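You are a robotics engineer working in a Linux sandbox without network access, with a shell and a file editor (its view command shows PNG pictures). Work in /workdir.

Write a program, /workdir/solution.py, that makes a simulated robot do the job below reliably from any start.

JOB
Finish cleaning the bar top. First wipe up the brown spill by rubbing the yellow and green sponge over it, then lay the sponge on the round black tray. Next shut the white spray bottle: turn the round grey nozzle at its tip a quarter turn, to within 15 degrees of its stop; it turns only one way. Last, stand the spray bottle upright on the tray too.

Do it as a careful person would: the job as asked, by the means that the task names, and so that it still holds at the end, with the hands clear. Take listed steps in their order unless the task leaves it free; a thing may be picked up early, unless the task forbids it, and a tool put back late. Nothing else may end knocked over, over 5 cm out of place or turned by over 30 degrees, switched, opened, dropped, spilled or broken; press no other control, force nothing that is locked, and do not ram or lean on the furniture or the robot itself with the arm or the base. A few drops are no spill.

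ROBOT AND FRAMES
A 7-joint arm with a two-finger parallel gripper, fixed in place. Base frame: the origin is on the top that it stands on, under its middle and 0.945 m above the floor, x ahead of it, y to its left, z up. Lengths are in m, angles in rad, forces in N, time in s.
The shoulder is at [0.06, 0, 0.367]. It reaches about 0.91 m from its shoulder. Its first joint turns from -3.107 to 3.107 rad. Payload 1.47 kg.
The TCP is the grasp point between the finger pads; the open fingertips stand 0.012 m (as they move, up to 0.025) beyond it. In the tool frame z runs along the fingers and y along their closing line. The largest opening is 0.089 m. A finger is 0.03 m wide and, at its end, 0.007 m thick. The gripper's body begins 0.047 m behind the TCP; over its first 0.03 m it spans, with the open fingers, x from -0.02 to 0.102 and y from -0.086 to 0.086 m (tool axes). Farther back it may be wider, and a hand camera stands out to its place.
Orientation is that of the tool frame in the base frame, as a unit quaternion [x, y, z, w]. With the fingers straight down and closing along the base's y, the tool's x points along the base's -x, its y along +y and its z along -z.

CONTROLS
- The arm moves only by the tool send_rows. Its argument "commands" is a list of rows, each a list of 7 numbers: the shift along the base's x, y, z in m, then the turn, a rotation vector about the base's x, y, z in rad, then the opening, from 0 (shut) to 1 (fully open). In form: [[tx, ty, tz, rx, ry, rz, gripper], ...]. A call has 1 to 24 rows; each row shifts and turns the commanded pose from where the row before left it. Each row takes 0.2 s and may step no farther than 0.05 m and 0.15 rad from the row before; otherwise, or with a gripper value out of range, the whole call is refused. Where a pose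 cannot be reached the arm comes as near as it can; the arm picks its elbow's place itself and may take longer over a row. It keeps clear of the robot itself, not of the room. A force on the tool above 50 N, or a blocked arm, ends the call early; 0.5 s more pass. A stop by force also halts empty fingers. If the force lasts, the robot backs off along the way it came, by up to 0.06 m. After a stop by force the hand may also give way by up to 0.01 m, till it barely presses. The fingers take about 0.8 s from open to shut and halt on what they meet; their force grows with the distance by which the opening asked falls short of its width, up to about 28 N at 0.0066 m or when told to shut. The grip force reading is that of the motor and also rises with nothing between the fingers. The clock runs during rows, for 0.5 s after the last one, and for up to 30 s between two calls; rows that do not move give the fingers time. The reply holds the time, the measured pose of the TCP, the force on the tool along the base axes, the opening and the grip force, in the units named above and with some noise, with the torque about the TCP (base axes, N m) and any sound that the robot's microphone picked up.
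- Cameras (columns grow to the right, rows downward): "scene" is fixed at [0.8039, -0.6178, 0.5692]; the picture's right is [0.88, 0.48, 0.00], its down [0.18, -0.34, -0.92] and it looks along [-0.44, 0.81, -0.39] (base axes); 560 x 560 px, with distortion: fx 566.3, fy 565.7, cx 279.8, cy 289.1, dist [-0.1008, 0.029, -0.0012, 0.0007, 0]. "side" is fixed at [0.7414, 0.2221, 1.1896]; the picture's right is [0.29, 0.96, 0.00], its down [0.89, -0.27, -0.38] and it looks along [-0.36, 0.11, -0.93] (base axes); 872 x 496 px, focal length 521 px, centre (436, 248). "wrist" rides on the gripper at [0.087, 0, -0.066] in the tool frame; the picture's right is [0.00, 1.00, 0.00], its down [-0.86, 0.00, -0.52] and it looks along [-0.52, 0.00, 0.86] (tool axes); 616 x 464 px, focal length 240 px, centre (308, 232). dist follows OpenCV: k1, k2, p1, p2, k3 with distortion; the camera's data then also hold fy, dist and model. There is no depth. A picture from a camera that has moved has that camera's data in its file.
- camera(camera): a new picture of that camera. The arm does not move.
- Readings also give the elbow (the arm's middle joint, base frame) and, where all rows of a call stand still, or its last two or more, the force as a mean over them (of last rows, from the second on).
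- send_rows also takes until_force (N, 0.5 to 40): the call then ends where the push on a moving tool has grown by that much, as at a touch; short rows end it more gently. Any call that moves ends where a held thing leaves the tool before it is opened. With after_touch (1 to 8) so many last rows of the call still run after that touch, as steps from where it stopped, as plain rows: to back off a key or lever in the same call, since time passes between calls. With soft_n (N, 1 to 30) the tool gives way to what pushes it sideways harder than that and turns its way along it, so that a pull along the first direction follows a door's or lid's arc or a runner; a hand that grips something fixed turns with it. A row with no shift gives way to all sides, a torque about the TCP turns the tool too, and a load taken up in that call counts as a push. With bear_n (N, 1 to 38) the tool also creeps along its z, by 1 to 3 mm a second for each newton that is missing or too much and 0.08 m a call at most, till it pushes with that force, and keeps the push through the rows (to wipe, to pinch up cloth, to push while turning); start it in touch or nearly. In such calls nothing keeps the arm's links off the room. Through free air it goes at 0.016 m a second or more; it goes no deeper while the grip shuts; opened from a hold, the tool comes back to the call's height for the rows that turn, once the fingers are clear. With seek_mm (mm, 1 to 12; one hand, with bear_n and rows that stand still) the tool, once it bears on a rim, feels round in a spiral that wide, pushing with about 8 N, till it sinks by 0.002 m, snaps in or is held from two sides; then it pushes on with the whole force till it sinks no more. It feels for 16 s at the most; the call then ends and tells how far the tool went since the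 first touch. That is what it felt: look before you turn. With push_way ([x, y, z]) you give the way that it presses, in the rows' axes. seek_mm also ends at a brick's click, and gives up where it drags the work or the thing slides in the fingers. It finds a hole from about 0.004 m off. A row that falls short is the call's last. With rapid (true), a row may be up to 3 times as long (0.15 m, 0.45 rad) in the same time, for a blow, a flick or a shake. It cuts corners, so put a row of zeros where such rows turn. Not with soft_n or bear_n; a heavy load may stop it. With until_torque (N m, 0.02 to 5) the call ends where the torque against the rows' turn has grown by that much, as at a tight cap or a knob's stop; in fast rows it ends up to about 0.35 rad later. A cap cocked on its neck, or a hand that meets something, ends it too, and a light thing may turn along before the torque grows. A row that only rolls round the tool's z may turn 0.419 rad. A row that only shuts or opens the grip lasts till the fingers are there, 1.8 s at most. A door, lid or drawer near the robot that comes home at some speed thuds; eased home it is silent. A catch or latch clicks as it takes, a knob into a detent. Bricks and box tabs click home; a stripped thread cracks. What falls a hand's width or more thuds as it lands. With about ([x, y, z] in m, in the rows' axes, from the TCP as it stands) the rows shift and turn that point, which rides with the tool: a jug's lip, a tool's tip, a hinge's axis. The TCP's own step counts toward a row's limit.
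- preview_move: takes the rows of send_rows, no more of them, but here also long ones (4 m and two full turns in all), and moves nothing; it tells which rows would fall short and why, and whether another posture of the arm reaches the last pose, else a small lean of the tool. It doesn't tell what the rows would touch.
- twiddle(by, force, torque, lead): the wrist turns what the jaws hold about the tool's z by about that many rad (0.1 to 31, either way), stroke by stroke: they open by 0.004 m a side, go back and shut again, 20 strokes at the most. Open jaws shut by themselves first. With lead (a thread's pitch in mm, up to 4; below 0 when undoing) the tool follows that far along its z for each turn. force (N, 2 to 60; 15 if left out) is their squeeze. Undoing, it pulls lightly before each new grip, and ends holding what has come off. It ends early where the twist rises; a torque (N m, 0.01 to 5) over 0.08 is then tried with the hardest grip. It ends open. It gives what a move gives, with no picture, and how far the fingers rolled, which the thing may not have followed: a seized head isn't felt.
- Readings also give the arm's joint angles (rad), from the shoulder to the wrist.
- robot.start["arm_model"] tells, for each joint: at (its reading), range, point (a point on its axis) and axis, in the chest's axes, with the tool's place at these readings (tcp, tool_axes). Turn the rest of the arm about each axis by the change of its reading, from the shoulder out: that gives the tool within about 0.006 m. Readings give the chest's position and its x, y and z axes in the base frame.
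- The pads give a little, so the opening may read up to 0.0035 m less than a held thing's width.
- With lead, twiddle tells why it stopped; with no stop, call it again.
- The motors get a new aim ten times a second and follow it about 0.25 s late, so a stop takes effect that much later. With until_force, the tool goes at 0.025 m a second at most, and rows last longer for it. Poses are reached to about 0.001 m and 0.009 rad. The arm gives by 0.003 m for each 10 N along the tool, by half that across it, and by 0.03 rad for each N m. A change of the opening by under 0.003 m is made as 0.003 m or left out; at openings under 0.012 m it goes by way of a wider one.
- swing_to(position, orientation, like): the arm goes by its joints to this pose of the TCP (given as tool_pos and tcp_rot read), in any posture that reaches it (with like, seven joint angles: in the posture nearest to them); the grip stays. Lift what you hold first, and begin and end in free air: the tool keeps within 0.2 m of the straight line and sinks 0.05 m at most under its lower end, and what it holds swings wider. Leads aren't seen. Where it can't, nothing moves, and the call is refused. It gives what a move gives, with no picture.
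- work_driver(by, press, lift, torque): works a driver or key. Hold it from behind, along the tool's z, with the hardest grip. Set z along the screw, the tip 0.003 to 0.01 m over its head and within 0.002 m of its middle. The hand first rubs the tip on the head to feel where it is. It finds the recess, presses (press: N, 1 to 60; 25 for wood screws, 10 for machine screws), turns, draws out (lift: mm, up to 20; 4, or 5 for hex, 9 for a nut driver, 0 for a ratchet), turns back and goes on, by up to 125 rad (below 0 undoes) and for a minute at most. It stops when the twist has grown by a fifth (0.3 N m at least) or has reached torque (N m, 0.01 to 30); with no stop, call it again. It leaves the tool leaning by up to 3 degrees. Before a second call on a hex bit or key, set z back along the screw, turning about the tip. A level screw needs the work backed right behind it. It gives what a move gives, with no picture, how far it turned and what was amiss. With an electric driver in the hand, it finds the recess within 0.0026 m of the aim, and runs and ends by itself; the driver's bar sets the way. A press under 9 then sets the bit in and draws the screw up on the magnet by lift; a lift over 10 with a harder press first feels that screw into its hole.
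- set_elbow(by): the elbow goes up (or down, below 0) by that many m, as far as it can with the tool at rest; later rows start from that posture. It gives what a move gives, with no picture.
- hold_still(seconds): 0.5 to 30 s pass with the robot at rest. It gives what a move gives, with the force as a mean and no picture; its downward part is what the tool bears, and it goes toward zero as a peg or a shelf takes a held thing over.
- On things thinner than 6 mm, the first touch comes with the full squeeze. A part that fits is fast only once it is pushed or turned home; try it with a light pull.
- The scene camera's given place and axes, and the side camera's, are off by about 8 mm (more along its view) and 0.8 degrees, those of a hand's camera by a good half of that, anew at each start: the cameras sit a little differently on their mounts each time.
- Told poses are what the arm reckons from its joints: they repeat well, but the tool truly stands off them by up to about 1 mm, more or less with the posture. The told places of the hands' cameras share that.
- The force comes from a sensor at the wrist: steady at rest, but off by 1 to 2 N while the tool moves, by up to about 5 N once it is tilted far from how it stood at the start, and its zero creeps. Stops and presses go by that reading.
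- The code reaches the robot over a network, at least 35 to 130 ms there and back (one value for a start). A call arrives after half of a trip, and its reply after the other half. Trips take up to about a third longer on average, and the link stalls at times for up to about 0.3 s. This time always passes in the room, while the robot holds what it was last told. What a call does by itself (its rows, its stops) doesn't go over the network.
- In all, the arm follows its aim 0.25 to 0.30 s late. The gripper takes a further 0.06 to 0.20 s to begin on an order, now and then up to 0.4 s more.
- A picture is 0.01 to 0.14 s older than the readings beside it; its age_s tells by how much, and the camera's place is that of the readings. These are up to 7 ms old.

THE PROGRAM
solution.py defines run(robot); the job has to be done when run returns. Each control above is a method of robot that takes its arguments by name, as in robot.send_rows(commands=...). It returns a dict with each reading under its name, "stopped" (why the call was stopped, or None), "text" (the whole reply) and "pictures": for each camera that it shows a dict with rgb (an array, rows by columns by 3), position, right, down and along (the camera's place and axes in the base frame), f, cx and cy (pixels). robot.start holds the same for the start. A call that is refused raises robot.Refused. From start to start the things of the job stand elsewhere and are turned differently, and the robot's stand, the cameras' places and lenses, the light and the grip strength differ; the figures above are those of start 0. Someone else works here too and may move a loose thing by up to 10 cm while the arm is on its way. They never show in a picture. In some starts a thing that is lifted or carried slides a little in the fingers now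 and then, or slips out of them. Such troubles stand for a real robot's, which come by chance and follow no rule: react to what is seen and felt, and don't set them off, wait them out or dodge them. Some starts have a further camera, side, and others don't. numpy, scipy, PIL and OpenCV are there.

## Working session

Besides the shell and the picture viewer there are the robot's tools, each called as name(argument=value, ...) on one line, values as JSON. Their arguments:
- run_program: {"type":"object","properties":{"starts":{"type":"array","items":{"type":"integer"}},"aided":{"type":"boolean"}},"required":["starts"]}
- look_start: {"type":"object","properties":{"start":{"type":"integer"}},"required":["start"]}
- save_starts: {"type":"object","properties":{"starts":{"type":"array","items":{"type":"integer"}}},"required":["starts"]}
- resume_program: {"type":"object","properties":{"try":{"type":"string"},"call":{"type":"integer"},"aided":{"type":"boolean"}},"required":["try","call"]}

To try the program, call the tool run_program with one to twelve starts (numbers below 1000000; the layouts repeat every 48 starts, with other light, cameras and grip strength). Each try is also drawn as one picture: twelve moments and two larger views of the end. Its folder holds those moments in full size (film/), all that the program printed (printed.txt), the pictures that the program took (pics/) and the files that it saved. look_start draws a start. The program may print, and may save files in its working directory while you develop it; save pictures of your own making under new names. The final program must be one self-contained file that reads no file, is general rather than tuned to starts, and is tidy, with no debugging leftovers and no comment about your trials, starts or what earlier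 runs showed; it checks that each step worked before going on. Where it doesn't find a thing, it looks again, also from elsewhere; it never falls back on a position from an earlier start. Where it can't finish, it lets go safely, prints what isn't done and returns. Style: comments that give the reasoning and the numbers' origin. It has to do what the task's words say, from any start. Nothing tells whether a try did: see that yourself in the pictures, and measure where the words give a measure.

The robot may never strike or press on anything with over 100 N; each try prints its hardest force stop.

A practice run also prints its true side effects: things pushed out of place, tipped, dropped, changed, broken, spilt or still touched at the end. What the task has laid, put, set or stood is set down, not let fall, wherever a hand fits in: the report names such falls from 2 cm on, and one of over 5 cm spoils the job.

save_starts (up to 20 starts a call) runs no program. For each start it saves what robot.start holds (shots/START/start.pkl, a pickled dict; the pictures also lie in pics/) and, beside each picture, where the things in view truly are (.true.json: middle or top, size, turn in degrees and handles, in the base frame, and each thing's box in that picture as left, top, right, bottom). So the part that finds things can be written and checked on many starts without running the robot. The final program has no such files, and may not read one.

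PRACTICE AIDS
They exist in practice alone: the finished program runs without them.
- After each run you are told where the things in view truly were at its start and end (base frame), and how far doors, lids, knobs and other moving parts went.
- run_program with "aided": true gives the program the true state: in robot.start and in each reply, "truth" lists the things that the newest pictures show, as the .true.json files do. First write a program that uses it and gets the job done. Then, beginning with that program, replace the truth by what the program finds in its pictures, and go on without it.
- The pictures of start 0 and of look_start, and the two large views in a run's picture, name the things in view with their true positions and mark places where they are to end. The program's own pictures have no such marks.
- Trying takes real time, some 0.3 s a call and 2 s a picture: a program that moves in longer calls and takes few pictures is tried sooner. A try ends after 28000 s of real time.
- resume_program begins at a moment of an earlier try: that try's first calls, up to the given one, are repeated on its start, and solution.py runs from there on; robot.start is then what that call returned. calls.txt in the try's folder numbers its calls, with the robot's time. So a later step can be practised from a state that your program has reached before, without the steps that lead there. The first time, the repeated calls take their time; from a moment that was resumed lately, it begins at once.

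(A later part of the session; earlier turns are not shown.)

run_program(starts=[200,201,202,203,205,208,211,212])

```text
start 200: the program ran to its end; ended at 356 s after 232 calls; force stops 0; side effects: none; picture: runs/015_start200/film.png
truly, at the start (base frame, m): sponge middle [0.604, 0.663, 0.016]; round tray middle [0.636, 0.212, 0.012], turned -135.0 degrees; spray bottle nozzle middle [0.219, 0.186, 0.259], turned to 90.0 degrees (shut 0.0, open 90.0); spray bottle middle [0.24, 0.142, 0.135], turned -65.0 degrees; spray bottle trigger middle [0.225, 0.175, 0.225], turned to -0.0 degrees (shut 0.0, open 20.0); plain tall glass middle [0.484, -0.039, 0.113], turned -135.0 degrees; ice cube middle [0.399, -0.172, 0.07], turned -127.0 degrees; ice cube middle [0.44, -0.166, 0.07], turned -102.0 degrees
truly, at the end (base frame, m): sponge middle [0.706, 0.219, 0.02]; round tray middle [0.636, 0.212, 0.012], turned -135.0 degrees; spray bottle nozzle middle [0.494, 0.184, 0.263], turned to 0.0 degrees (shut 0.0, open 90.0); spray bottle middle [0.542, 0.196, 0.139], turned 15.0 degrees; spray bottle trigger middle [0.506, 0.187, 0.229], turned to -0.0 degrees (shut 0.0, open 20.0); ice cube middle [0.786, -0.01, 0.221], turned -128.0 degrees; ice cube middle [0.773, 0.001, 0.194], turned -141.0 degrees; ice cube middle [0.796, 0.02, 0.194], turned -137.0 degrees; plain tall glass middle [0.484, -0.039, 0.113], turned -135.0 degrees; sugar-rimmed glass middle [0.79, 0.004, 0.113], turned -135.0 degrees; twist-off cap middle [0.912, 0.368, 0.226], turned -105.0 degrees; scored flap middle [0.786, 0.363, 0.095], turned to 0.0 degrees (shut 0.0, open 80.0)
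truly, parts that move: spray bottle nozzle turns from 0 (shut) to 90 (open) degrees: 90 at the start, -0 to 90 on the way, 0 at the end; spray bottle trigger turns from 0 (shut) to 20 (open) degrees: -0 at the start, -0 to -0 on the way, -0 at the end; ring pull turns from 0 (shut) to 85 (open) degrees: -0 at the start, -0 to -0 on the way, -0 at the end; scored flap turns from 0 (shut) to 80 (open) degrees: 0 at the start, 0 to 0 on the way, 0 at the end
wipe: no free way for the arm
The spill is wiped up, the nozzle is shut, and sponge and bottle are on the tray.

start 201: the program ran to its end; ended at 339 s after 207 calls; force stops 0; side effects: none; picture: runs/015_start201/film.png
truly, at the start (base frame, m): sponge middle [0.182, -0.067, 0.016]; round tray middle [0.566, -0.141, 0.012], turned -45.0 degrees; spray bottle nozzle middle [0.586, -0.591, 0.259], turned to 90.0 degrees (shut 0.0, open 90.0); spray bottle middle [0.601, -0.544, 0.135], turned 72.0 degrees; spray bottle trigger middle [0.59, -0.579, 0.225], turned to -0.0 degrees (shut 0.0, open 20.0)
truly, at the end (base frame, m): sponge middle [0.562, -0.072, 0.02]; round tray middle [0.566, -0.141, 0.012], turned -45.0 degrees; spray bottle nozzle middle [0.571, -0.235, 0.263], turned to 0.9 degrees (shut 0.0, open 90.0); spray bottle middle [0.536, -0.201, 0.139], turned 136.0 degrees; spray bottle trigger middle [0.562, -0.227, 0.229], turned to -0.0 degrees (shut 0.0, open 20.0); scored flap middle [0.415, 0.009, 0.095], turned to 0.0 degrees (shut 0.0, open 80.0); twist-off cap middle [0.41, 0.135, 0.226], turned -15.0 degrees; ring pull middle [0.395, 0.018, 0.097], turned to -0.0 degrees (shut 0.0, open 85.0); ice cube middle [0.758, 0.018, 0.194], turned -47.0 degrees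; ice cube middle [0.777, -0.005, 0.194], turned -51.0 degrees; lemon-lime soda can middle [0.403, 0.014, 0.05], turned -25.0 degrees; ice cube middle [0.788, 0.008, 0.221], turned -38.0 degrees
truly, parts that move: spray bottle nozzle turns from 0 (shut) to 90 (open) degrees: 90 at the start, 0.8 to 90 on the way, 0.9 at the end; spray bottle trigger turns from 0 (shut) to 20 (open) degrees: -0 at the start, -0 to -0 on the way, -0 at the end; scored flap turns from 0 (shut) to 80 (open) degrees: 0 at the start, 0 to 0 on the way, 0 at the end; ring pull turns from 0 (shut) to 85 (open) degrees: -0 at the start, -0 to -0 on the way, -0 at the end
The spill is wiped up, the nozzle is shut, and sponge and bottle are on the tray.

start 202: the program ran to its end; ended at 325 s after 200 calls; force stops 0; side effects: none; picture: runs/015_start202/film.png
truly, at the start (base frame, m): sponge middle [0.579, 0.583, 0.016]; round tray middle [0.566, 0.142, 0.012], turned -135.0 degrees; spray bottle nozzle middle [0.232, 0.184, 0.259], turned to 90.0 degrees (shut 0.0, open 90.0); spray bottle middle [0.277, 0.205, 0.135], turned 25.0 degrees; spray bottle trigger middle [0.244, 0.19, 0.225], turned to -0.0 degrees (shut 0.0, open 20.0); plain tall glass middle [0.414, -0.11, 0.113], turned -135.0 degrees; ice cube middle [0.328, -0.243, 0.07], turned -127.0 degrees; ice cube middle [0.369, -0.236, 0.07], turned -102.0 degrees; ice cube middle [0.312, -0.274, 0.073], turned -136.0 degrees; ice cube middle [0.393, -0.265, 0.067], turned -141.0 degrees; ice cube middle [0.292, -0.296, 0.069], turned -98.0 degrees; sugar dish middle [0.223, -0.081, 0.014], turned -135.0 degrees
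truly, at the end (base frame, m): sponge middle [0.634, 0.122, 0.02]; round tray middle [0.566, 0.142, 0.012], turned -135.0 degrees; spray bottle nozzle middle [0.442, 0.083, 0.263], turned to 0.0 degrees (shut 0.0, open 90.0); spray bottle middle [0.488, 0.102, 0.139], turned 23.0 degrees; spray bottle trigger middle [0.454, 0.088, 0.229], turned to -0.0 degrees (shut 0.0, open 20.0); ice cube middle [0.715, -0.081, 0.221], turned -128.0 degrees; ice cube middle [0.702, -0.07, 0.194], turned -141.0 degrees; ice cube middle [0.725, -0.051, 0.194], turned -137.0 degrees; ice cube middle [0.73, -0.084, 0.195], turned -141.0 degrees
truly, parts that move: spray bottle nozzle turns from 0 (shut) to 90 (open) degrees: 90 at the start, -0 to 90 on the way, 0 at the end; spray bottle trigger turns from 0 (shut) to 20 (open) degrees: -0 at the start, -0 to -0 on the way, -0 at the end; ring pull turns from 0 (shut) to 85 (open) degrees: -0 at the start, -0 to -0 on the way, -0 at the end; scored flap turns from 0 (shut) to 80 (open) degrees: 0 at the start, 0 to 0 on the way, 0 at the end
The spill is wiped up, the nozzle is shut, and sponge and bottle are on the tray.

start 203: the program ran to its end; ended at 285 s after 174 calls; force stops 0; side effects: none; picture: runs/015_start203/film.png
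truly, at the start (base frame, m): sponge middle [0.505, 0.584, 0.016]; round tray middle [0.601, 0.177, 0.012], turned -135.0 degrees; spray bottle nozzle middle [0.217, 0.2, 0.259], turned to 90.0 degrees (shut 0.0, open 90.0); spray bottle middle [0.266, 0.198, 0.135], turned -2.0 degrees; spray bottle trigger middle [0.23, 0.2, 0.225], turned to -0.0 degrees (shut 0.0, open 20.0)
truly, at the end (base frame, m): sponge middle [0.654, 0.224, 0.02]; round tray middle [0.601, 0.177, 0.012], turned -135.0 degrees; spray bottle nozzle middle [0.476, 0.144, 0.263], turned to 0.1 degrees (shut 0.0, open 90.0); spray bottle middle [0.516, 0.174, 0.139], turned 37.0 degrees; spray bottle trigger middle [0.486, 0.152, 0.229], turned to -0.0 degrees (shut 0.0, open 20.0); ice cube middle [0.751, -0.045, 0.221], turned -128.0 degrees; ice cube middle [0.737, -0.035, 0.194], turned -141.0 degrees; ice cube middle [0.76, -0.016, 0.194], turned -137.0 degrees; ice cube middle [0.766, -0.049, 0.195], turned -141.0 degrees; ice cube middle [0.77, -0.017, 0.162], turned -86.0 degrees
truly, parts that move: spray bottle nozzle turns from 0 (shut) to 90 (open) degrees: 90 at the start, 0 to 90 on the way, 0.1 at the end; spray bottle trigger turns from 0 (shut) to 20 (open) degrees: -0 at the start, -0 to -0 on the way, -0 at the end; ring pull turns from 0 (shut) to 85 (open) degrees: -0 at the start, -0 to -0 on the way, -0 at the end; scored flap turns from 0 (shut) to 80 (open) degrees: 0 at the start, 0 to 0 on the way, 0 at the end; top bar drawer unit drawer slides from 0 (shut) to 475 (open) mm: 0 at the start, 0 to 0 on the way, 0 at the end
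The spill is wiped up, the nozzle is shut, and sponge and bottle are on the tray.

start 205: the program ran to its end; ended at 314 s after 202 calls; force stops 0; side effects: none; picture: runs/015_start205/film.png
truly, at the start (base frame, m): sponge middle [0.534, 0.656, 0.016]; round tray middle [0.636, 0.212, 0.012], turned -135.0 degrees; spray bottle nozzle middle [0.296, 0.305, 0.259], turned to 90.0 degrees (shut 0.0, open 90.0); spray bottle middle [0.294, 0.256, 0.135], turned -92.0 degrees; spray bottle trigger middle [0.295, 0.292, 0.225], turned to -0.0 degrees (shut 0.0, open 20.0)
truly, at the end (base frame, m): sponge middle [0.706, 0.204, 0.02]; round tray middle [0.636, 0.212, 0.012], turned -135.0 degrees; spray bottle nozzle middle [0.581, 0.271, 0.263], turned to 0.0 degrees (shut 0.0, open 90.0); spray bottle middle [0.577, 0.222, 0.139], turned -94.0 degrees; ice cube middle [0.786, -0.01, 0.221], turned -128.0 degrees; spray bottle trigger middle [0.58, 0.259, 0.229], turned to -0.0 degrees (shut 0.0, open 20.0); ice cube middle [0.773, 0.001, 0.194], turned -141.0 degrees; ice cube middle [0.796, 0.02, 0.194], turned -137.0 degrees; peach chunk middle [0.766, 0.018, 0.169], turned -120.0 degrees; ice cube middle [0.801, -0.013, 0.195], turned -141.0 degrees; peach slice middle [0.805, -0.022, 0.168], turned -132.0 degrees; ice cube middle [0.809, -0.001, 0.148], turned -103.0 degrees; sugar-rimmed glass middle [0.79, 0.004, 0.113], turned -135.0 degrees; twist-off cap middle [0.912, 0.368, 0.226], turned -105.0 degrees; plain tall glass middle [0.484, -0.039, 0.113], turned -135.0 degrees; scored flap middle [0.786, 0.363, 0.095], turned to 0.0 degrees (shut 0.0, open 80.0)
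truly, parts that move: spray bottle nozzle turns from 0 (shut) to 90 (open) degrees: 90 at the start, -0 to 90 on the way, 0 at the end; spray bottle trigger turns from 0 (shut) to 20 (open) degrees: -0 at the start, -0 to -0 on the way, -0 at the end; ring pull turns from 0 (shut) to 85 (open) degrees: -0 at the start, -0 to -0 on the way, -0 at the end; scored flap turns from 0 (shut) to 80 (open) degrees: 0 at the start, 0 to 0 on the way, 0 at the end; top bar drawer unit drawer slides from 0 (shut) to 475 (open) mm: 0 at the start, 0 to 0 on the way, 0 at the end
The spill is wiped up, the nozzle is shut, and sponge and bottle are on the tray.

start 208: the program ran to its end; ended at 269 s after 174 calls; force stops 0; side effects: none; picture: runs/015_start208/film.png
truly, at the start (base frame, m): sponge middle [0.537, 0.563, 0.016]; round tray middle [0.636, 0.212, 0.012], turned -135.0 degrees; spray bottle nozzle middle [0.24, 0.361, 0.259], turned to 90.0 degrees (shut 0.0, open 90.0); spray bottle middle [0.263, 0.318, 0.135], turned -61.0 degrees; spray bottle trigger middle [0.246, 0.35, 0.225], turned to -0.0 degrees (shut 0.0, open 20.0)
truly, at the end (base frame, m): sponge middle [0.656, 0.283, 0.02]; round tray middle [0.636, 0.212, 0.012], turned -135.0 degrees; spray bottle nozzle middle [0.648, 0.159, 0.263], turned to 0.0 degrees (shut 0.0, open 90.0); spray bottle middle [0.61, 0.127, 0.139], turned -140.0 degrees; spray bottle trigger middle [0.638, 0.151, 0.229], turned to -0.0 degrees (shut 0.0, open 20.0); ice cube middle [0.786, -0.01, 0.221], turned -128.0 degrees; ice cube middle [0.796, 0.02, 0.194], turned -137.0 degrees; twist-off cap middle [0.912, 0.368, 0.226], turned -105.0 degrees; scored flap middle [0.786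, 0.363, 0.095], turned to 0.0 degrees (shut 0.0, open 80.0); ring pull middle [0.795, 0.383, 0.097], turned to -0.0 degrees (shut 0.0, open 85.0); lemon-lime soda can middle [0.792, 0.375, 0.05], turned -115.0 degrees
truly, parts that move: spray bottle nozzle turns from 0 (shut) to 90 (open) degrees: 90 at the start, -0 to 90 on the way, 0 at the end; spray bottle trigger turns from 0 (shut) to 20 (open) degrees: -0 at the start, -0 to -0 on the way, -0 at the end; ring pull turns from 0 (shut) to 85 (open) degrees: -0 at the start, -0 to -0 on the way, -0 at the end; scored flap turns from 0 (shut) to 80 (open) degrees: 0 at the start, 0 to 0 on the way, 0 at the end
The spill is wiped up, the nozzle is shut, and sponge and bottle are on the tray.

start 211: the program did not end by itself; ended at 116 s after 89 calls; force stops 0; side effects: sponge was laid on the spill, not wiped over it; picture: runs/015_start211/film.png
truly, at the start (base frame, m): sponge middle [0.623, 0.629, 0.016]; round tray middle [0.636, 0.212, 0.012], turned -135.0 degrees; spray bottle nozzle middle [0.306, 0.315, 0.259], turned to 90.0 degrees (shut 0.0, open 90.0); spray bottle middle [0.33, 0.272, 0.135], turned -61.0 degrees; spray bottle trigger middle [0.312, 0.304, 0.225], turned to -0.0 degrees (shut 0.0, open 20.0)
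truly, at the end (base frame, m): sponge middle [0.623, 0.629, 0.016]; round tray middle [0.636, 0.212, 0.012], turned -135.0 degrees; spray bottle nozzle middle [0.306, 0.315, 0.259], turned to 90.0 degrees (shut 0.0, open 90.0); spray bottle middle [0.33, 0.272, 0.135], turned -61.0 degrees; spray bottle trigger middle [0.312, 0.304, 0.225], turned to -0.0 degrees (shut 0.0, open 20.0)
truly, parts that move: spray bottle nozzle turns from 0 (shut) to 90 (open) degrees: 90 at the start, 90 to 90 on the way, 90 at the end; spray bottle trigger turns from 0 (shut) to 20 (open) degrees: -0 at the start, -0 to -0 on the way, -0 at the end
survey: the arm does not take the planned posture

start 212: the program ran to its end; ended at 278 s after 176 calls; force stops 0; side effects: none; picture: runs/015_start212/film.png
truly, at the start (base frame, m): sponge middle [0.57, 0.513, 0.016]; round tray middle [0.636, 0.212, 0.012], turned -135.0 degrees; spray bottle nozzle middle [0.284, 0.252, 0.259], turned to 90.0 degrees (shut 0.0, open 90.0); spray bottle middle [0.306, 0.208, 0.135], turned -63.0 degrees; spray bottle trigger middle [0.29, 0.241, 0.225], turned to -0.0 degrees (shut 0.0, open 20.0); plain tall glass middle [0.484, -0.039, 0.113], turned -135.0 degrees; ice cube middle [0.399, -0.172, 0.07], turned -127.0 degrees; ice cube middle [0.44, -0.166, 0.07], turned -102.0 degrees; coaster middle [0.403, 0.113, 0.003], turned -127.0 degrees; sugar dish middle [0.293, -0.011, 0.014], turned -135.0 degrees; ice cube middle [0.382, -0.204, 0.073], turned -136.0 degrees; ice cube middle [0.464, -0.194, 0.067], turned -141.0 degrees
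truly, at the end (base frame, m): sponge middle [0.686, 0.155, 0.02]; round tray middle [0.636, 0.212, 0.012], turned -135.0 degrees; spray bottle nozzle middle [0.505, 0.201, 0.263], turned to 0.0 degrees (shut 0.0, open 90.0); spray bottle middle [0.552, 0.216, 0.139], turned 17.0 degrees; spray bottle trigger middle [0.517, 0.205, 0.229], turned to -0.0 degrees (shut 0.0, open 20.0); ice cube middle [0.786, -0.01, 0.221], turned -128.0 degrees; ice cube middle [0.773, 0.001, 0.194], turned -141.0 degrees; ice cube middle [0.796, 0.02, 0.194], turned -137.0 degrees; plain tall glass middle [0.484, -0.039, 0.113], turned -135.0 degrees; twist-off cap middle [0.912, 0.368, 0.226], turned -105.0 degrees; sugar-rimmed glass middle [0.79, 0.004, 0.113], turned -135.0 degrees; scored flap middle [0.786, 0.363, 0.095], turned to 0.0 degrees (shut 0.0, open 80.0); ring pull middle [0.795, 0.383, 0.097], turned to -0.0 degrees (shut 0.0, open 85.0)
truly, parts that move: spray bottle nozzle turns from 0 (shut) to 90 (open) degrees: 90 at the start, 0 to 90 on the way, 0 at the end; spray bottle trigger turns from 0 (shut) to 20 (open) degrees: -0 at the start, -0 to -0 on the way, -0 at the end; ring pull turns from 0 (shut) to 85 (open) degrees: -0 at the start, -0 to -0 on the way, -0 at the end; scored flap turns from 0 (shut) to 80 (open) degrees: 0 at the start, 0 to 0 on the way, 0 at the end
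The spill is wiped up, the nozzle is shut, and sponge and bottle are on the tray.
```

```bash
cd /workdir; ls runs/015_start211 runs/015_start211/pics | head -60; cat runs/015_start211/printed.txt | tail -20; cut -c1-170 runs/015_start211/calls.txt | tail -62
```

```text
runs/015_start211:
calls.txt
film
film.png
pics
printed.txt
solution.py

runs/015_start211/pics:
000_scene.json
000_scene.png
000_side.json
000_side.png
000_wrist.json
000_wrist.png
004_wrist.json
004_wrist.png
008_wrist.json
008_wrist.png
013_wrist.json
013_wrist.png
019_wrist.json
019_wrist.png
023_wrist.json
023_wrist.png
028_wrist.json
028_wrist.png
032_wrist.json
032_wrist.png
035_wrist.json
035_wrist.png
039_wrist.json
039_wrist.png
042_wrist.json
042_wrist.png
052_wrist.json
052_wrist.png
056_wrist.json
056_wrist.png
059_wrist.json
059_wrist.png
065_wrist.json
065_wrist.png
071_wrist.json
071_wrist.png
076_wrist.json
076_wrist.png
080_wrist.json
080_wrist.png
083_wrist.json
083_wrist.png
087_wrist.json
087_wrist.png
090_wrist.json
090_wrist.png
094_wrist.json
094_wrist.png
097_wrist.json
097_wrist.png
101_wrist.json
survey: the arm does not take the planned posture
28 31.1 s swing_to
29 32.2 s hold_still
30 32.3 s camera
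31 34.2 s swing_to
32 35.3 s hold_still
33 35.3 s camera
34 37.3 s swing_to
35 38.3 s hold_still
36 38.4 s camera
37 49.3 s swing_to
38 50.4 s swing_to
39 51.4 s swing_to
40 52.5 s swing_to
41 54.5 s swing_to
42 56.5 s swing_to
43 57.6 s hold_still
44 57.6 s camera
45 60.1 s swing_to
46 61.2 s hold_still
47 61.2 s camera
48 63.8 s swing_to
49 64.8 s hold_still
50 64.9 s camera
51 66.1 s swing_to
52 67.6 s swing_to
53 69.1 s swing_to
54 70.2 s hold_still
55 70.3 s camera
56 71.6 s swing_to
57 73.3 s swing_to
58 74.6 s swing_to
59 75.6 s hold_still
60 75.7 s camera
61 77.4 s swing_to
62 79.0 s swing_to
63 80.0 s hold_still
64 80.1 s camera
65 82.0 s swing_to
66 83.1 s hold_still
67 83.2 s camera
68 85.3 s swing_to
69 86.3 s hold_still
70 86.4 s camera
71 88.3 s swing_to
72 89.4 s hold_still
73 89.4 s camera
74 92.2 s swing_to
75 93.2 s hold_still
76 93.3 s camera
77 103.2 s swing_to
78 104.2 s hold_still
79 104.3 s camera
80 106.0 s swing_to
81 107.1 s hold_still
82 107.1 s camera
83 110.5 s swing_to
84 111.5 s hold_still
85 111.6 s camera
86 113.9 s swing_to
87 115.4 s swing_to
88 116.4 s hold_still
89 116.5 s camera
```

```bash
cd /workdir && python dev/brief.py 015_start200 015_start201 015_start202 015_start203 015_start205 015_start208 015_start212
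```

```text
== 015_start200 plan_p:None plan_p:None plan_p:None plan_p:None plan_p:0.055 press_:None press_:None press_:None press_:None press_:0.032 
!! wipe: no free way for the arm
 plan_p:None plan_p:None plan_p:None plan_p:None plan_p:0.055 press_:None press_:None press_:None press_:None press_:0.03 plan_p:None plan_p:None plan_p:None plan_p:0.055 press_:None press_:None press_:0.031 plan_p:None plan_p:0.034 plan_p:0.055 press_:0.055 plan_p:0.055 carry_:0.055 left0, seen1.00 carry_:0.036 turn_n:0.055 m0.70 m0.68 noz3,1.81 stand_:0.042 m0.55 [202 stand dF [-0.6, 2.2, 1.9] g0.034]
== 015_start201 [40 swing dq 0.19] plan_p:None plan_p:None plan_p:None plan_p:0.034 plan_p:0.055 press_:0.027 plan_p:0.055 carry_:0.055 left0, seen1.00 carry_:0.036 turn_n:None turn_n:0.055 m0.70 m0.66 [115 turn_ dF [-0.9, -0.7, 1.9] g0.0234] [116 turn_ dF [-1.0, -1.5, 1.3] g0.0234] noz48,2.41 turn_n:0.055 m0.69 m0.64 [135 turn_ dF [-1.0, -0.6, 0.3] g0.0234] noz4,2.45 stand_:0.055 m0.66 [172 stand dF [0.2, 1.0, 0.4] g0.0339] [185 leave dF [-0.3, 1.1, 1.0] g0.0392] [186 leave dF [-0.5, 2.3, 3.9] g0.0395] [187 leave dF [-0.2, -0.8, -2.0] g0.0455] [188 leave dF [-0.6, 2.7, 5.3] g0.0458] [189 leave dF [0.3, 1.0, -0.1] g0.057] [190 leave dF [-0.2, 3.0, 4.7] g0.0581] [191 leave dF [-0.1, 1.3, 0.6] g0.0581] sponge:NONE@201
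== 015_start202 [43 swing dq 0.27] plan_p:None plan_p:None plan_p:0.046 press_:0.055 plan_p:0.05 carry_:0.036 left0, seen0.97 carry_:0.036 turn_n:0.055 m0.60 m0.67 [128 turn_ dF [-1.5, -0.8, 1.8] g0.0237] [129 turn_ dF [-1.2, -1.1, 3.9] g0.0237] noz0,2.08 stand_:0.048 [159 swing dq 0.11] [160 swing dq 0.11] m0.69 [194 swing dq 0.12]
== 015_start203 plan_p:0.055 carry_:0.055 left0, seen1.00 carry_:0.036 turn_n:0.055 m0.79 m0.75 noz0,1.94 stand_:0.054 [134 swing dq 0.23] [135 swing dq 0.11] m0.64 [147 stand dF [1.8, -0.6, 0.7] g0.0332] [169 swing dq 0.13]
== 015_start205 [36 swing dq 0.13] plan_p:None plan_p:None plan_p:None plan_p:None plan_p:0.055 press_:0.055 plan_p:0.055 carry_:0.054 left0, seen0.97 carry_:0.036 turn_n:0.055 m0.72 m0.76 [118 turn_ dF [-0.6, -0.3, 3.0] g0.0236] [119 turn_ dF [0.1, -0.3, 2.8] g0.0236] noz4,1.66 [129 swing dq 0.11] stand_:0.037 m0.70 [151 stand dF [-0.1, -1.3, -0.8] g0.0571] [154 stand dF [0.7, 1.0, 1.8] g0.0393] [155 stand dF [0.6, 2.5, 2.6] g0.0348] [170 leave dF [0.0, -1.5, -0.3] g0.0452] [172 leave dF [0.0, -1.7, 0.1] g0.0571] [173 leave dF [-0.5, -1.5, 0.2] g0.0576] [174 leave dF [0.1, -1.6, -0.3] g0.0571] sponge:NONE@185 sponge:NONE@191
== 015_start208 plan_p:0.055 carry_:0.055 look_past_sponge:None look_past_sponge:None left0, seen0.99 carry_:0.036 turn_n:0.055 [89 swing dq 0.12] m0.72 m0.66 [99 turn_ dF [-1.1, 0.1, -0.1] g0.0236] [100 turn_ dF [1.2, 1.0, -0.8] g0.0236] [101 turn_ dF [1.9, 1.4, -1.1] g0.0236] [102 turn_ dF [2.1, 1.4, -0.4] g0.0418] [103 turn_ dF [1.8, 1.2, -0.3] g0.0418] noz4,1.69 stand_:0.028 m0.65 [143 stand dF [0.3, -1.5, 0.8] g0.0363] [147 stand dF [-1.6, -0.8, -7.5] g0.0319] [148 stand dF [-3.1, -1.3, -7.7] g0.0319] [156 leave dF [-3.2, -1.3, 0.4] g0.0387] [157 leave dF [-3.1, -1.0, 0.0] g0.0387] [158 leave dF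 [-3.0, -1.0, 0.2] g0.0456] [159 leave dF [-3.5, -1.0, 0.3] g0.0456] [160 leave dF [-3.2, -1.1, -0.2] g0.0577] [161 leave dF [-3.4, -1.0, 0.4] g0.0577] [162 leave dF [-3.2, -0.8, 0.3] g0.0577] [165 leave dF [-3.0, -1.4, 0.1] g0.0577]
== 015_start212 plan_p:0.055 carry_:0.055 left0, seen0.97 carry_:0.036 turn_n:0.055 m0.69 m0.73 [106 turn_ dF [-0.4, 0.1, 4.2] g0.0236] [107 turn_ dF [-0.2, 0.4, 4.8] g0.0236] noz3,1.63 stand_:0.052 [136 swing dq 0.16] [137 swing dq 0.11] m0.65 [149 stand dF [1.3, -1.0, -0.4] g0.034]
```

View /workdir/runs/015_start211/film.png

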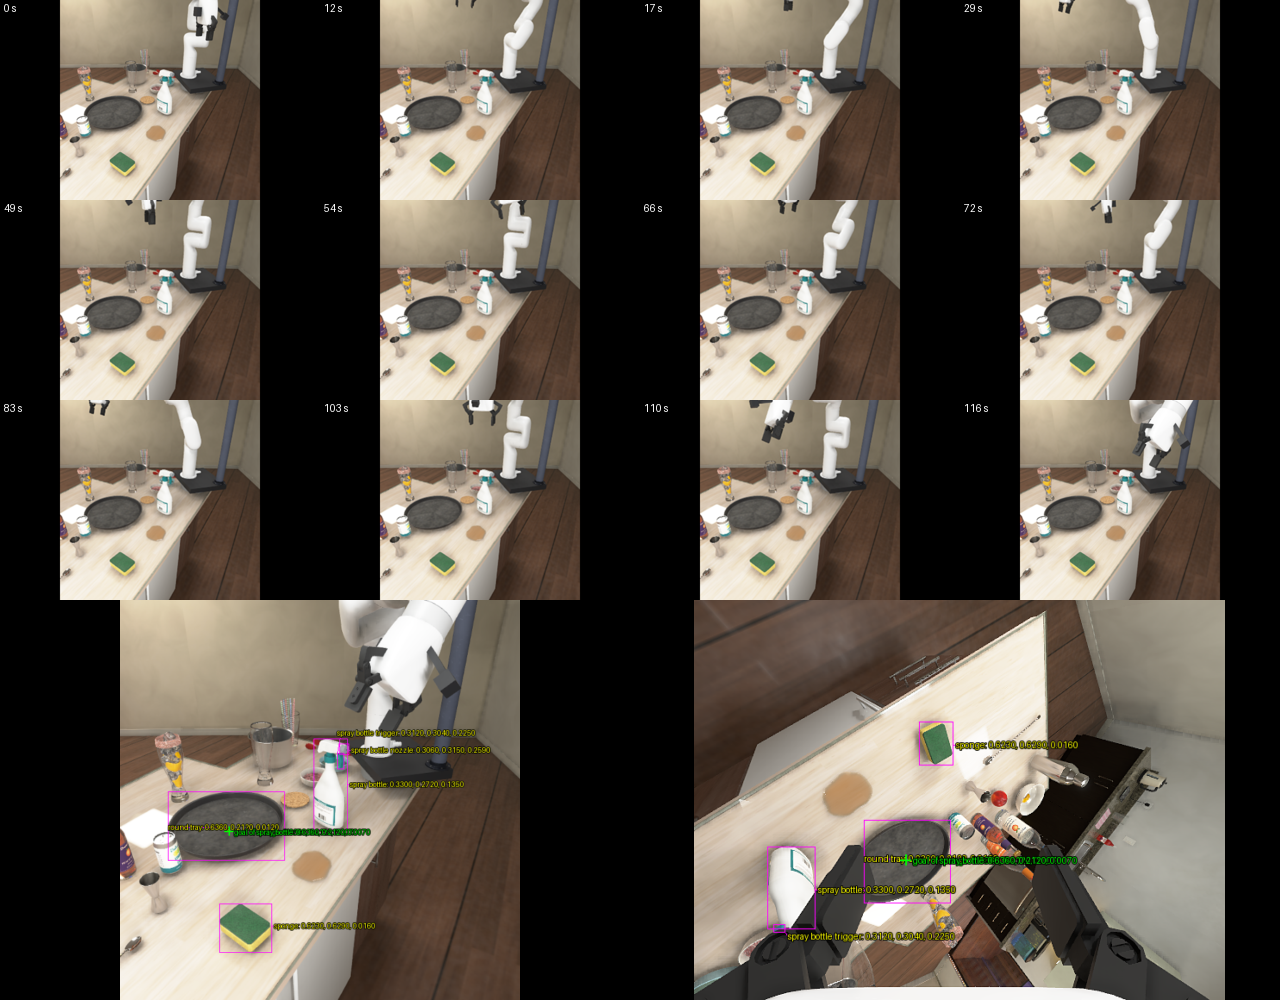

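run_program(starts=[211], aided=true)

```text
start 211: the program ran to its end; ended at 360 s after 247 calls; force stops 0; side effects: spare glass tipped; spare glass was pushed out of place; picture: runs/016_start211/film.png
truly, at the start (base frame, m): sponge middle [0.623, 0.629, 0.016]; round tray middle [0.636, 0.212, 0.012], turned -135.0 degrees; spray bottle nozzle middle [0.306, 0.315, 0.259], turned to 90.0 degrees (shut 0.0, open 90.0); spray bottle middle [0.33, 0.272, 0.135], turned -61.0 degrees; spray bottle trigger middle [0.312, 0.304, 0.225], turned to -0.0 degrees (shut 0.0, open 20.0)
truly, at the end (base frame, m): sponge middle [0.706, 0.194, 0.02]; round tray middle [0.636, 0.212, 0.012], turned -135.0 degrees; spray bottle nozzle middle [0.632, 0.31, 0.263], turned to 0.0 degrees (shut 0.0, open 90.0); spray bottle middle [0.594, 0.279, 0.139], turned -141.0 degrees; spray bottle trigger middle [0.622, 0.302, 0.229], turned to -0.0 degrees (shut 0.0, open 20.0); ice cube middle [0.786, -0.01, 0.221], turned -128.0 degrees; ice cube middle [0.773, 0.001, 0.194], turned -141.0 degrees; ice cube middle [0.796, 0.02, 0.194], turned -137.0 degrees
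truly, parts that move: spray bottle nozzle turns from 0 (shut) to 90 (open) degrees: 90 at the start, -0 to 90 on the way, 0 at the end; spray bottle trigger turns from 0 (shut) to 20 (open) degrees: -0 at the start, -0 to -0 on the way, -0 at the end; ring pull turns from 0 (shut) to 85 (open) degrees: -0 at the start, -0 to -0 on the way, -0 at the end; scored flap turns from 0 (shut) to 80 (open) degrees: 0 at the start, 0 to 0 on the way, 0 at the end; second bar drawer unit drawer slides from 0 (shut) to 475 (open) mm: 0 at the start, 0 to 0 on the way, 0 at the end
stand_bottle: swing_to was refused: it found no way there; nothing moved
      TRUTH LOOSE plain tall glass [0.484, -0.041, 0.114] -> [0.482, -0.058, 0.117] 10
      TRUTH LOOSE plain tall glass [0.482, -0.058, 0.117] -> [0.477, -0.102, 0.112] 31
      TRUTH LOOSE plain tall glass [0.477, -0.102, 0.112] -> [0.666, -0.086, 0.036] 87
      TRUTH LOOSE plain tall glass [0.666, -0.086, 0.036] -> [0.692, -0.063, 0.036] 87
The spill is wiped up, the nozzle is shut, and sponge and bottle are on the tray.
END rss 547 peak 723
```

```bash
cd /workdir && grep -n "LOOSE\|like \[\|refused" runs/016_start211/spy.txt | cut -c1-200; grep "PIC" runs/016_start211/spy.txt | awk '{printf "%s:%s/%s ",$1,$6,$8}'; echo; n=$(grep -n "LOOSE plain" runs/016_start211/spy.txt | head -1 | cut -d: -f1); sed -n "$((n-42)),$((n+22))p" runs/016_start211/spy.txt | sed 's/array(//;s/  */ /g' | cut -c1-190
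```

```text
35:    like [ 1.364 -0.06  -0.404  1.558 -0.184  1.684  0.683] got [ 1.044 -0.052 -0.096  1.555 -0.169  1.684  0.668]
37:    like [ 1.428 -0.06  -0.322  1.573 -0.267  1.686  0.677] got [ 1.103 -0.059 -0.014  1.578 -0.25   1.676  0.663]
70:      TRUTH LOOSE sponge [0.623, 0.629, 0.016] -> [0.595, 0.603, 0.016] 
87:      TRUTH LOOSE sponge [0.594, 0.602, 0.016] -> [0.532, 0.547, 0.016] 
89:      TRUTH LOOSE sponge [0.532, 0.547, 0.016] -> [0.538, 0.536, 0.016] 
103:      TRUTH LOOSE sponge [0.538, 0.536, 0.016] -> [0.51, 0.515, 0.016] 
219:stand_bottle: swing_to was refused: it found no way there; nothing moved
293:      TRUTH LOOSE plain tall glass [0.484, -0.041, 0.114] -> [0.482, -0.058, 0.117] 10
297:      TRUTH LOOSE plain tall glass [0.482, -0.058, 0.117] -> [0.477, -0.102, 0.112] 31
300:      TRUTH LOOSE plain tall glass [0.477, -0.102, 0.112] -> [0.666, -0.086, 0.036] 87
302:      TRUTH LOOSE plain tall glass [0.666, -0.086, 0.036] -> [0.692, -0.063, 0.036] 87
4:103/102 7:105/105 11:107/106 15:109/108 19:109/109 23:111/111 26:112/111 29:113/113 32:115/115 35:117/116 38:351/369 44:351/369 48:363/369 51:363/369 60:526/612 66:526/612 71:526/612 77:526/612 82:527/612 88:527/612 92:527/612 107:527/612 110:527/612 113:527/612 122:527/612 127:527/612 131:527/612 136:527/612 139:527/612 148:527/612 154:527/612 157:527/612 161:527/612 164:527/612 168:527/612 177:509/711 180:509/711 183:509/711 187:509/711 190:550/711 193:550/711 197:550/711 201:550/711 210:548/723 242:547/723 246:547/723 
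198 look_from<study_bottle<stand_bottle swing_to t 291.4 [0.3222, 0.2438, 0.3561] F [-0.5, 0.8, 0.0] M [-0.11, -0.07, 0.09] gap 0.0416 0.0 dq 0.02 
199 look_from<study_bottle<stand_bottle swing_to t 293.1 [0.2527, 0.3448, 0.3662] F [0.0, 0.6, -0.2] M [-0.07, 0.01, -0.08] gap 0.0416 0.1 dq 0.14 
200 look_from<study_bottle<stand_bottle hold_still t 294.2 [0.2527, 0.3449, 0.3662] F [0.0, 0.5, 0.1] M [-0.05, 0.03, -0.08] gap 0.0416 0.0 
201 look_from<study_bottle<stand_bottle PIC 42 rss 550 peak 711
 find_bottle ([0.331, 0.271, 0. ]), 299.7, 'flat')
 plan stand_bottle 1848 (1231, 0.047, [ 0.123, 1.216, 0.22 , 1.13 , 0.572, 2.188, -2.556])) 4.2s
202 stand_bottle<attempt send_rows t 301.8 [0.2527, 0.3449, 0.3662] F [0.1, 0.7, 0.1] M [-0.07, 0.03, -0.09] gap 0.0576 0.1 
203 stand_bottle<attempt swing_to t 303.3 [0.2911, 0.3215, 0.3893] F [0.1, 0.6, 0.4] M [-0.09, -0.01, 0.0] gap 0.0576 0.0 dq 0.03 
204 stand_bottle<attempt swing_to t 304.6 [0.3331, 0.3088, 0.3793] F [-0.1, 0.4, 0.1] M [-0.08, -0.04, 0.05] gap 0.0576 0.0 dq 0.00 
205 stand_bottle<attempt swing_to t 305.9 [0.3831, 0.2976, 0.3257] F [0.0, 0.5, -0.2] M [-0.06, -0.01, 0.09] gap 0.0576 0.0 dq 0.01 
206 stand_bottle<attempt swing_to t 307.3 [0.4228, 0.2874, 0.2499] F [-0.1, 0.7, 0.0] M [-0.05, -0.04, 0.1] gap 0.0576 0.1 dq 0.00 
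207 stand_bottle<attempt swing_to t 308.2 [0.4092, 0.2486, 0.1793] F [-0.2, 0.5, 0.1] M [-0.04, -0.04, 0.07] gap 0.0576 0.0 dq 0.02 
208 stand_bottle<attempt send_rows t 309.1 [0.4093, 0.2495, 0.1791] F [-0.2, 0.8, -0.1] M [-0.02, -0.01, 0.1] gap 0.0576 0.0 
209 bottle_in_place<stand_bottle<attempt hold_still t 310.1 [0.4094, 0.2494, 0.1792] F [-0.2, 0.6, -0.2] M [-0.02, 0.01, 0.08] gap 0.0576 0.0 
210 bottle_in_place<stand_bottle<attempt PIC 43 rss 548 peak 723
 match 0.68
211 stand_bottle<attempt hold_still t 311.3 [0.4094, 0.2494, 0.1791] F [-0.1, 0.9, 0.0] M [-0.03, -0.03, 0.12] gap 0.0576 0.0 
212 stand_bottle<attempt hold_still t 312.4 [0.4094, 0.2494, 0.1791] F [-0.3, 1.0, -0.1] M [-0.02, -0.01, 0.13] gap 0.0576 0.0 
213 stand_bottle<attempt send_rows t 314.8 [0.3415, 0.268, 0.1786] F [0.1, 0.9, -0.1] M [-0.02, -0.01, 0.12] gap 0.0576 0.1 
214 stand_bottle<attempt send_rows t 315.6 [0.3417, 0.2678, 0.1819] F [0.1, 1.0, 0.1] M [-0.04, -0.03, 0.14] gap 0.0576 0.2 
215 stand_bottle<attempt send_rows t 316.8 [0.3417, 0.2679, 0.182] F [0.0, 0.9, 0.1] M [-0.03, -0.03, 0.11] gap 0.0456 0.1 
216 stand_bottle<attempt send_rows t 317.8 [0.3416, 0.2679, 0.1886] F [-0.2, 1.0, 0.0] M [-0.03, -0.01, 0.13] gap 0.0456 0.0 
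217 stand_bottle<attempt send_rows t 319.2 [0.3415, 0.2679, 0.1885] F [-0.3, 0.9, -0.2] M [-0.03, 0.0, 0.11] gap 0.0388 0.1 
218 stand_bottle<attempt send_rows t 320.6 [0.3417, 0.2676, 0.1886] F [0.0, -0.4, 0.8] M [-0.02, -0.03, 0.13] gap 0.0328 27.8 
 TRUTH moved spray bottle [0.33, 0.273, 0.135] -> [0.33, 0.272, 0.181] 0
219 stand_bottle<attempt send_rows t 322.0 [0.3414, 0.2673, 0.2341] F [-0.4, 0.6, -7.8] M [-0.07, -0.12, 0.08] gap 0.0328 27.8 
220 stand_bottle<attempt hold_still t 323.0 [0.3418, 0.2675, 0.2344] F [-0.2, 0.6, -7.9] M [-0.06, -0.12, 0.07] gap 0.0328 27.8 
221 stand_bottle<attempt hold_still t 324.1 [0.3418, 0.2675, 0.2344] F [-0.3, 0.7, -7.9] M [-0.06, -0.11, 0.07] gap 0.0328 28.0 
 TRUTH moved spray bottle [0.33, 0.273, 0.181] -> [0.595, 0.28, 0.181] 0
222 stand_bottle<attempt send_rows t 329.5 [0.5922, 0.2672, 0.2349] F [-0.2, 0.8, -7.8] M [-0.09, 0.03, -0.11] gap 0.0328 27.8 
223 stand_bottle<attempt hold_still t 330.6 [0.592, 0.2674, 0.235] F [0.0, 0.7, -7.8] M [-0.09, 0.03, -0.06] gap 0.0328 27.5 
224 stand_bottle<attempt hold_still t 331.6 [0.5919, 0.2674, 0.235] F [-0.1, 0.7, -7.8] M [-0.09, 0.03, -0.09] gap 0.0328 28.4 
225 lower<let_go<stand_bottle hold_still t 332.7 [0.5919, 0.2674, 0.235] F [0.0, 0.6, -7.9] M [-0.08, 0.03, -0.07] gap 0.0328 27.8 
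226 lower<let_go<stand_bottle hold_still t 333.7 [0.5919, 0.2674, 0.235] F [-0.1, 0.7, -8.0] M [-0.07, 0.03, -0.08] gap 0.0328 28.0 
 TRUTH moved spray bottle [0.594, 0.28, 0.181] -> [0.595, 0.279, 0.139] 0
227 lower<let_go<stand_bottle send_rows t 337.9 [0.592, 0.267, 0.193] F [-0.9, 0.4, -5.0] M [-0.07, 0.04, -0.11] gap 0.0324 27.9 ['the forearm leant on something, up to 10 N']
228 leave_neck<let_go<stand_bottle send_rows t 339.1 [0.5918, 0.2671, 0.1918] F [0.0, 0.8, 0.1] M [0.0, 0.02, -0.07] gap 0.0392 0.1 
229 leave_neck<let_go<stand_bottle send_rows t 339.9 [0.5917, 0.2671, 0.1917] F [0.1, 0.8, 0.1] M [0.0, 0.02, -0.06] gap 0.0392 0.0 
230 leave_neck<let_go<stand_bottle send_rows t 341.1 [0.5917, 0.2671, 0.1917] F [0.0, 0.8, 0.1] M [0.01, 0.02, -0.06] gap 0.046 0.1 
231 leave_neck<let_go<stand_bottle send_rows t 341.9 [0.5924, 0.2669, 0.1863] F [-0.2, 1.1, 0.2] M [-0.03, 0.02, -0.1] gap 0.046 0.1 
232 leave_neck<let_go<stand_bottle send_rows t 343.1 [0.5928, 0.2668, 0.1865] F [-0.1, 1.0, 0.2] M [-0.02, 0.02, -0.09] gap 0.058 0.0 
233 leave_neck<let_go<stand_bottle send_rows t 343.9 [0.5917, 0.2671, 0.1835] F [0.1, 0.9, 0.2] M [-0.01, 0.02, -0.05] gap 0.058 0.0 
 TRUTH LOOSE plain tall glass [0.484, -0.041, 0.114] -> [0.482, -0.058, 0.117] 10
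234 leave_neck<let_go<stand_bottle send_rows t 346.2 [0.5892, 0.2368, 0.1821] F [0.0, 0.8, 0.1] M [0.0, 0.03, -0.07] gap 0.058 0.1 
235 leave_neck<let_go<stand_bottle hold_still t 347.2 [0.5893, 0.2368, 0.1821] F [-0.1, 0.9, 0.1] M [0.01, 0.02, -0.09] gap 0.058 0.0 
236 leave_neck<let_go<stand_bottle hold_still t 348.3 [0.5892, 0.2368, 0.1821] F [0.0, 0.9, 0.0] M [0.01, 0.03, -0.07] gap 0.058 0.0 
 TRUTH LOOSE plain tall glass [0.482, -0.058, 0.117] -> [0.477, -0.102, 0.112] 31
237 leave_neck<let_go<stand_bottle send_rows t 349.7 [0.5853, 0.1973, 0.1831] F [-0.1, 1.1, 0.2] M [-0.02, 0.02, -0.08] gap 0.058 0.0 
 plan look_from 192 (30, 0.055, [-0.506, 0.53 , 0.11 , 1.591, 0.904, 1.517, -2.182])) 0.2s
 TRUTH LOOSE plain tall glass [0.477, -0.102, 0.112] -> [0.666, -0.086, 0.036] 87
238 look_from<overview<see_tray swing_to t 351.8 [0.5948, 0.1712, 0.3346] F [-0.1, 1.0, 0.1] M [0.01, 0.02, -0.07] gap 0.058 0.0 dq 0.01 
 TRUTH LOOSE plain tall glass [0.666, -0.086, 0.036] -> [0.692, -0.063, 0.036] 87
239 look_from<overview<see_tray swing_to t 353.0 [0.612, 0.0338, 0.323] F [-0.1, 0.7, 0.2] M [-0.05, 0.0, -0.06] gap 0.058 0.1 dq 0.01 
240 look_from<overview<see_tray swing_to t 354.1 [0.617, -0.0319, 0.317] F [0.1, 1.3, 0.0] M [-0.08, 0.01, -0.04] gap 0.058 0.2 dq 0.00 
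242 look_from<overview<see_tray PIC 44 rss 547 peak 723
 plan look_from 192 (166, 0.055, [-0.42 , -0.181, 0.595, 1.75 , 0.347, 1.308, -1.932])) 0.2s
243 look_from<overview<see_tray swing_to t 357.5 [0.5837, 0.0707, 0.4293] F [-0.3, 1.0, 0.2] M [-0.12, -0.03, -0.05] gap 0.058 0.1 dq 0.03 
244 look_from<overview<see_tray swing_to t 358.7 [0.5222, 0.1686, 0.5146] F [-0.4, 1.0, 0.7] M [-0.13, -0.04, -0.06] gap 0.0584 0.0 dq 0.01 
246 look_from<overview<see_tray PIC 45 rss 547 peak 723
 find_tray ([0.634, 0.208, 0. ]), 0.0, 'flat')
 find_sponge ([0.705, 0.193, 0.004]), 101.2, 'flat')
 find_bottle ([0.592, 0.276, 0.004]), 221.3, 'flat')
The spill is wiped up, the nozzle is shut, and sponge and bottle are on the tray.
END rss 547 peak 723
```

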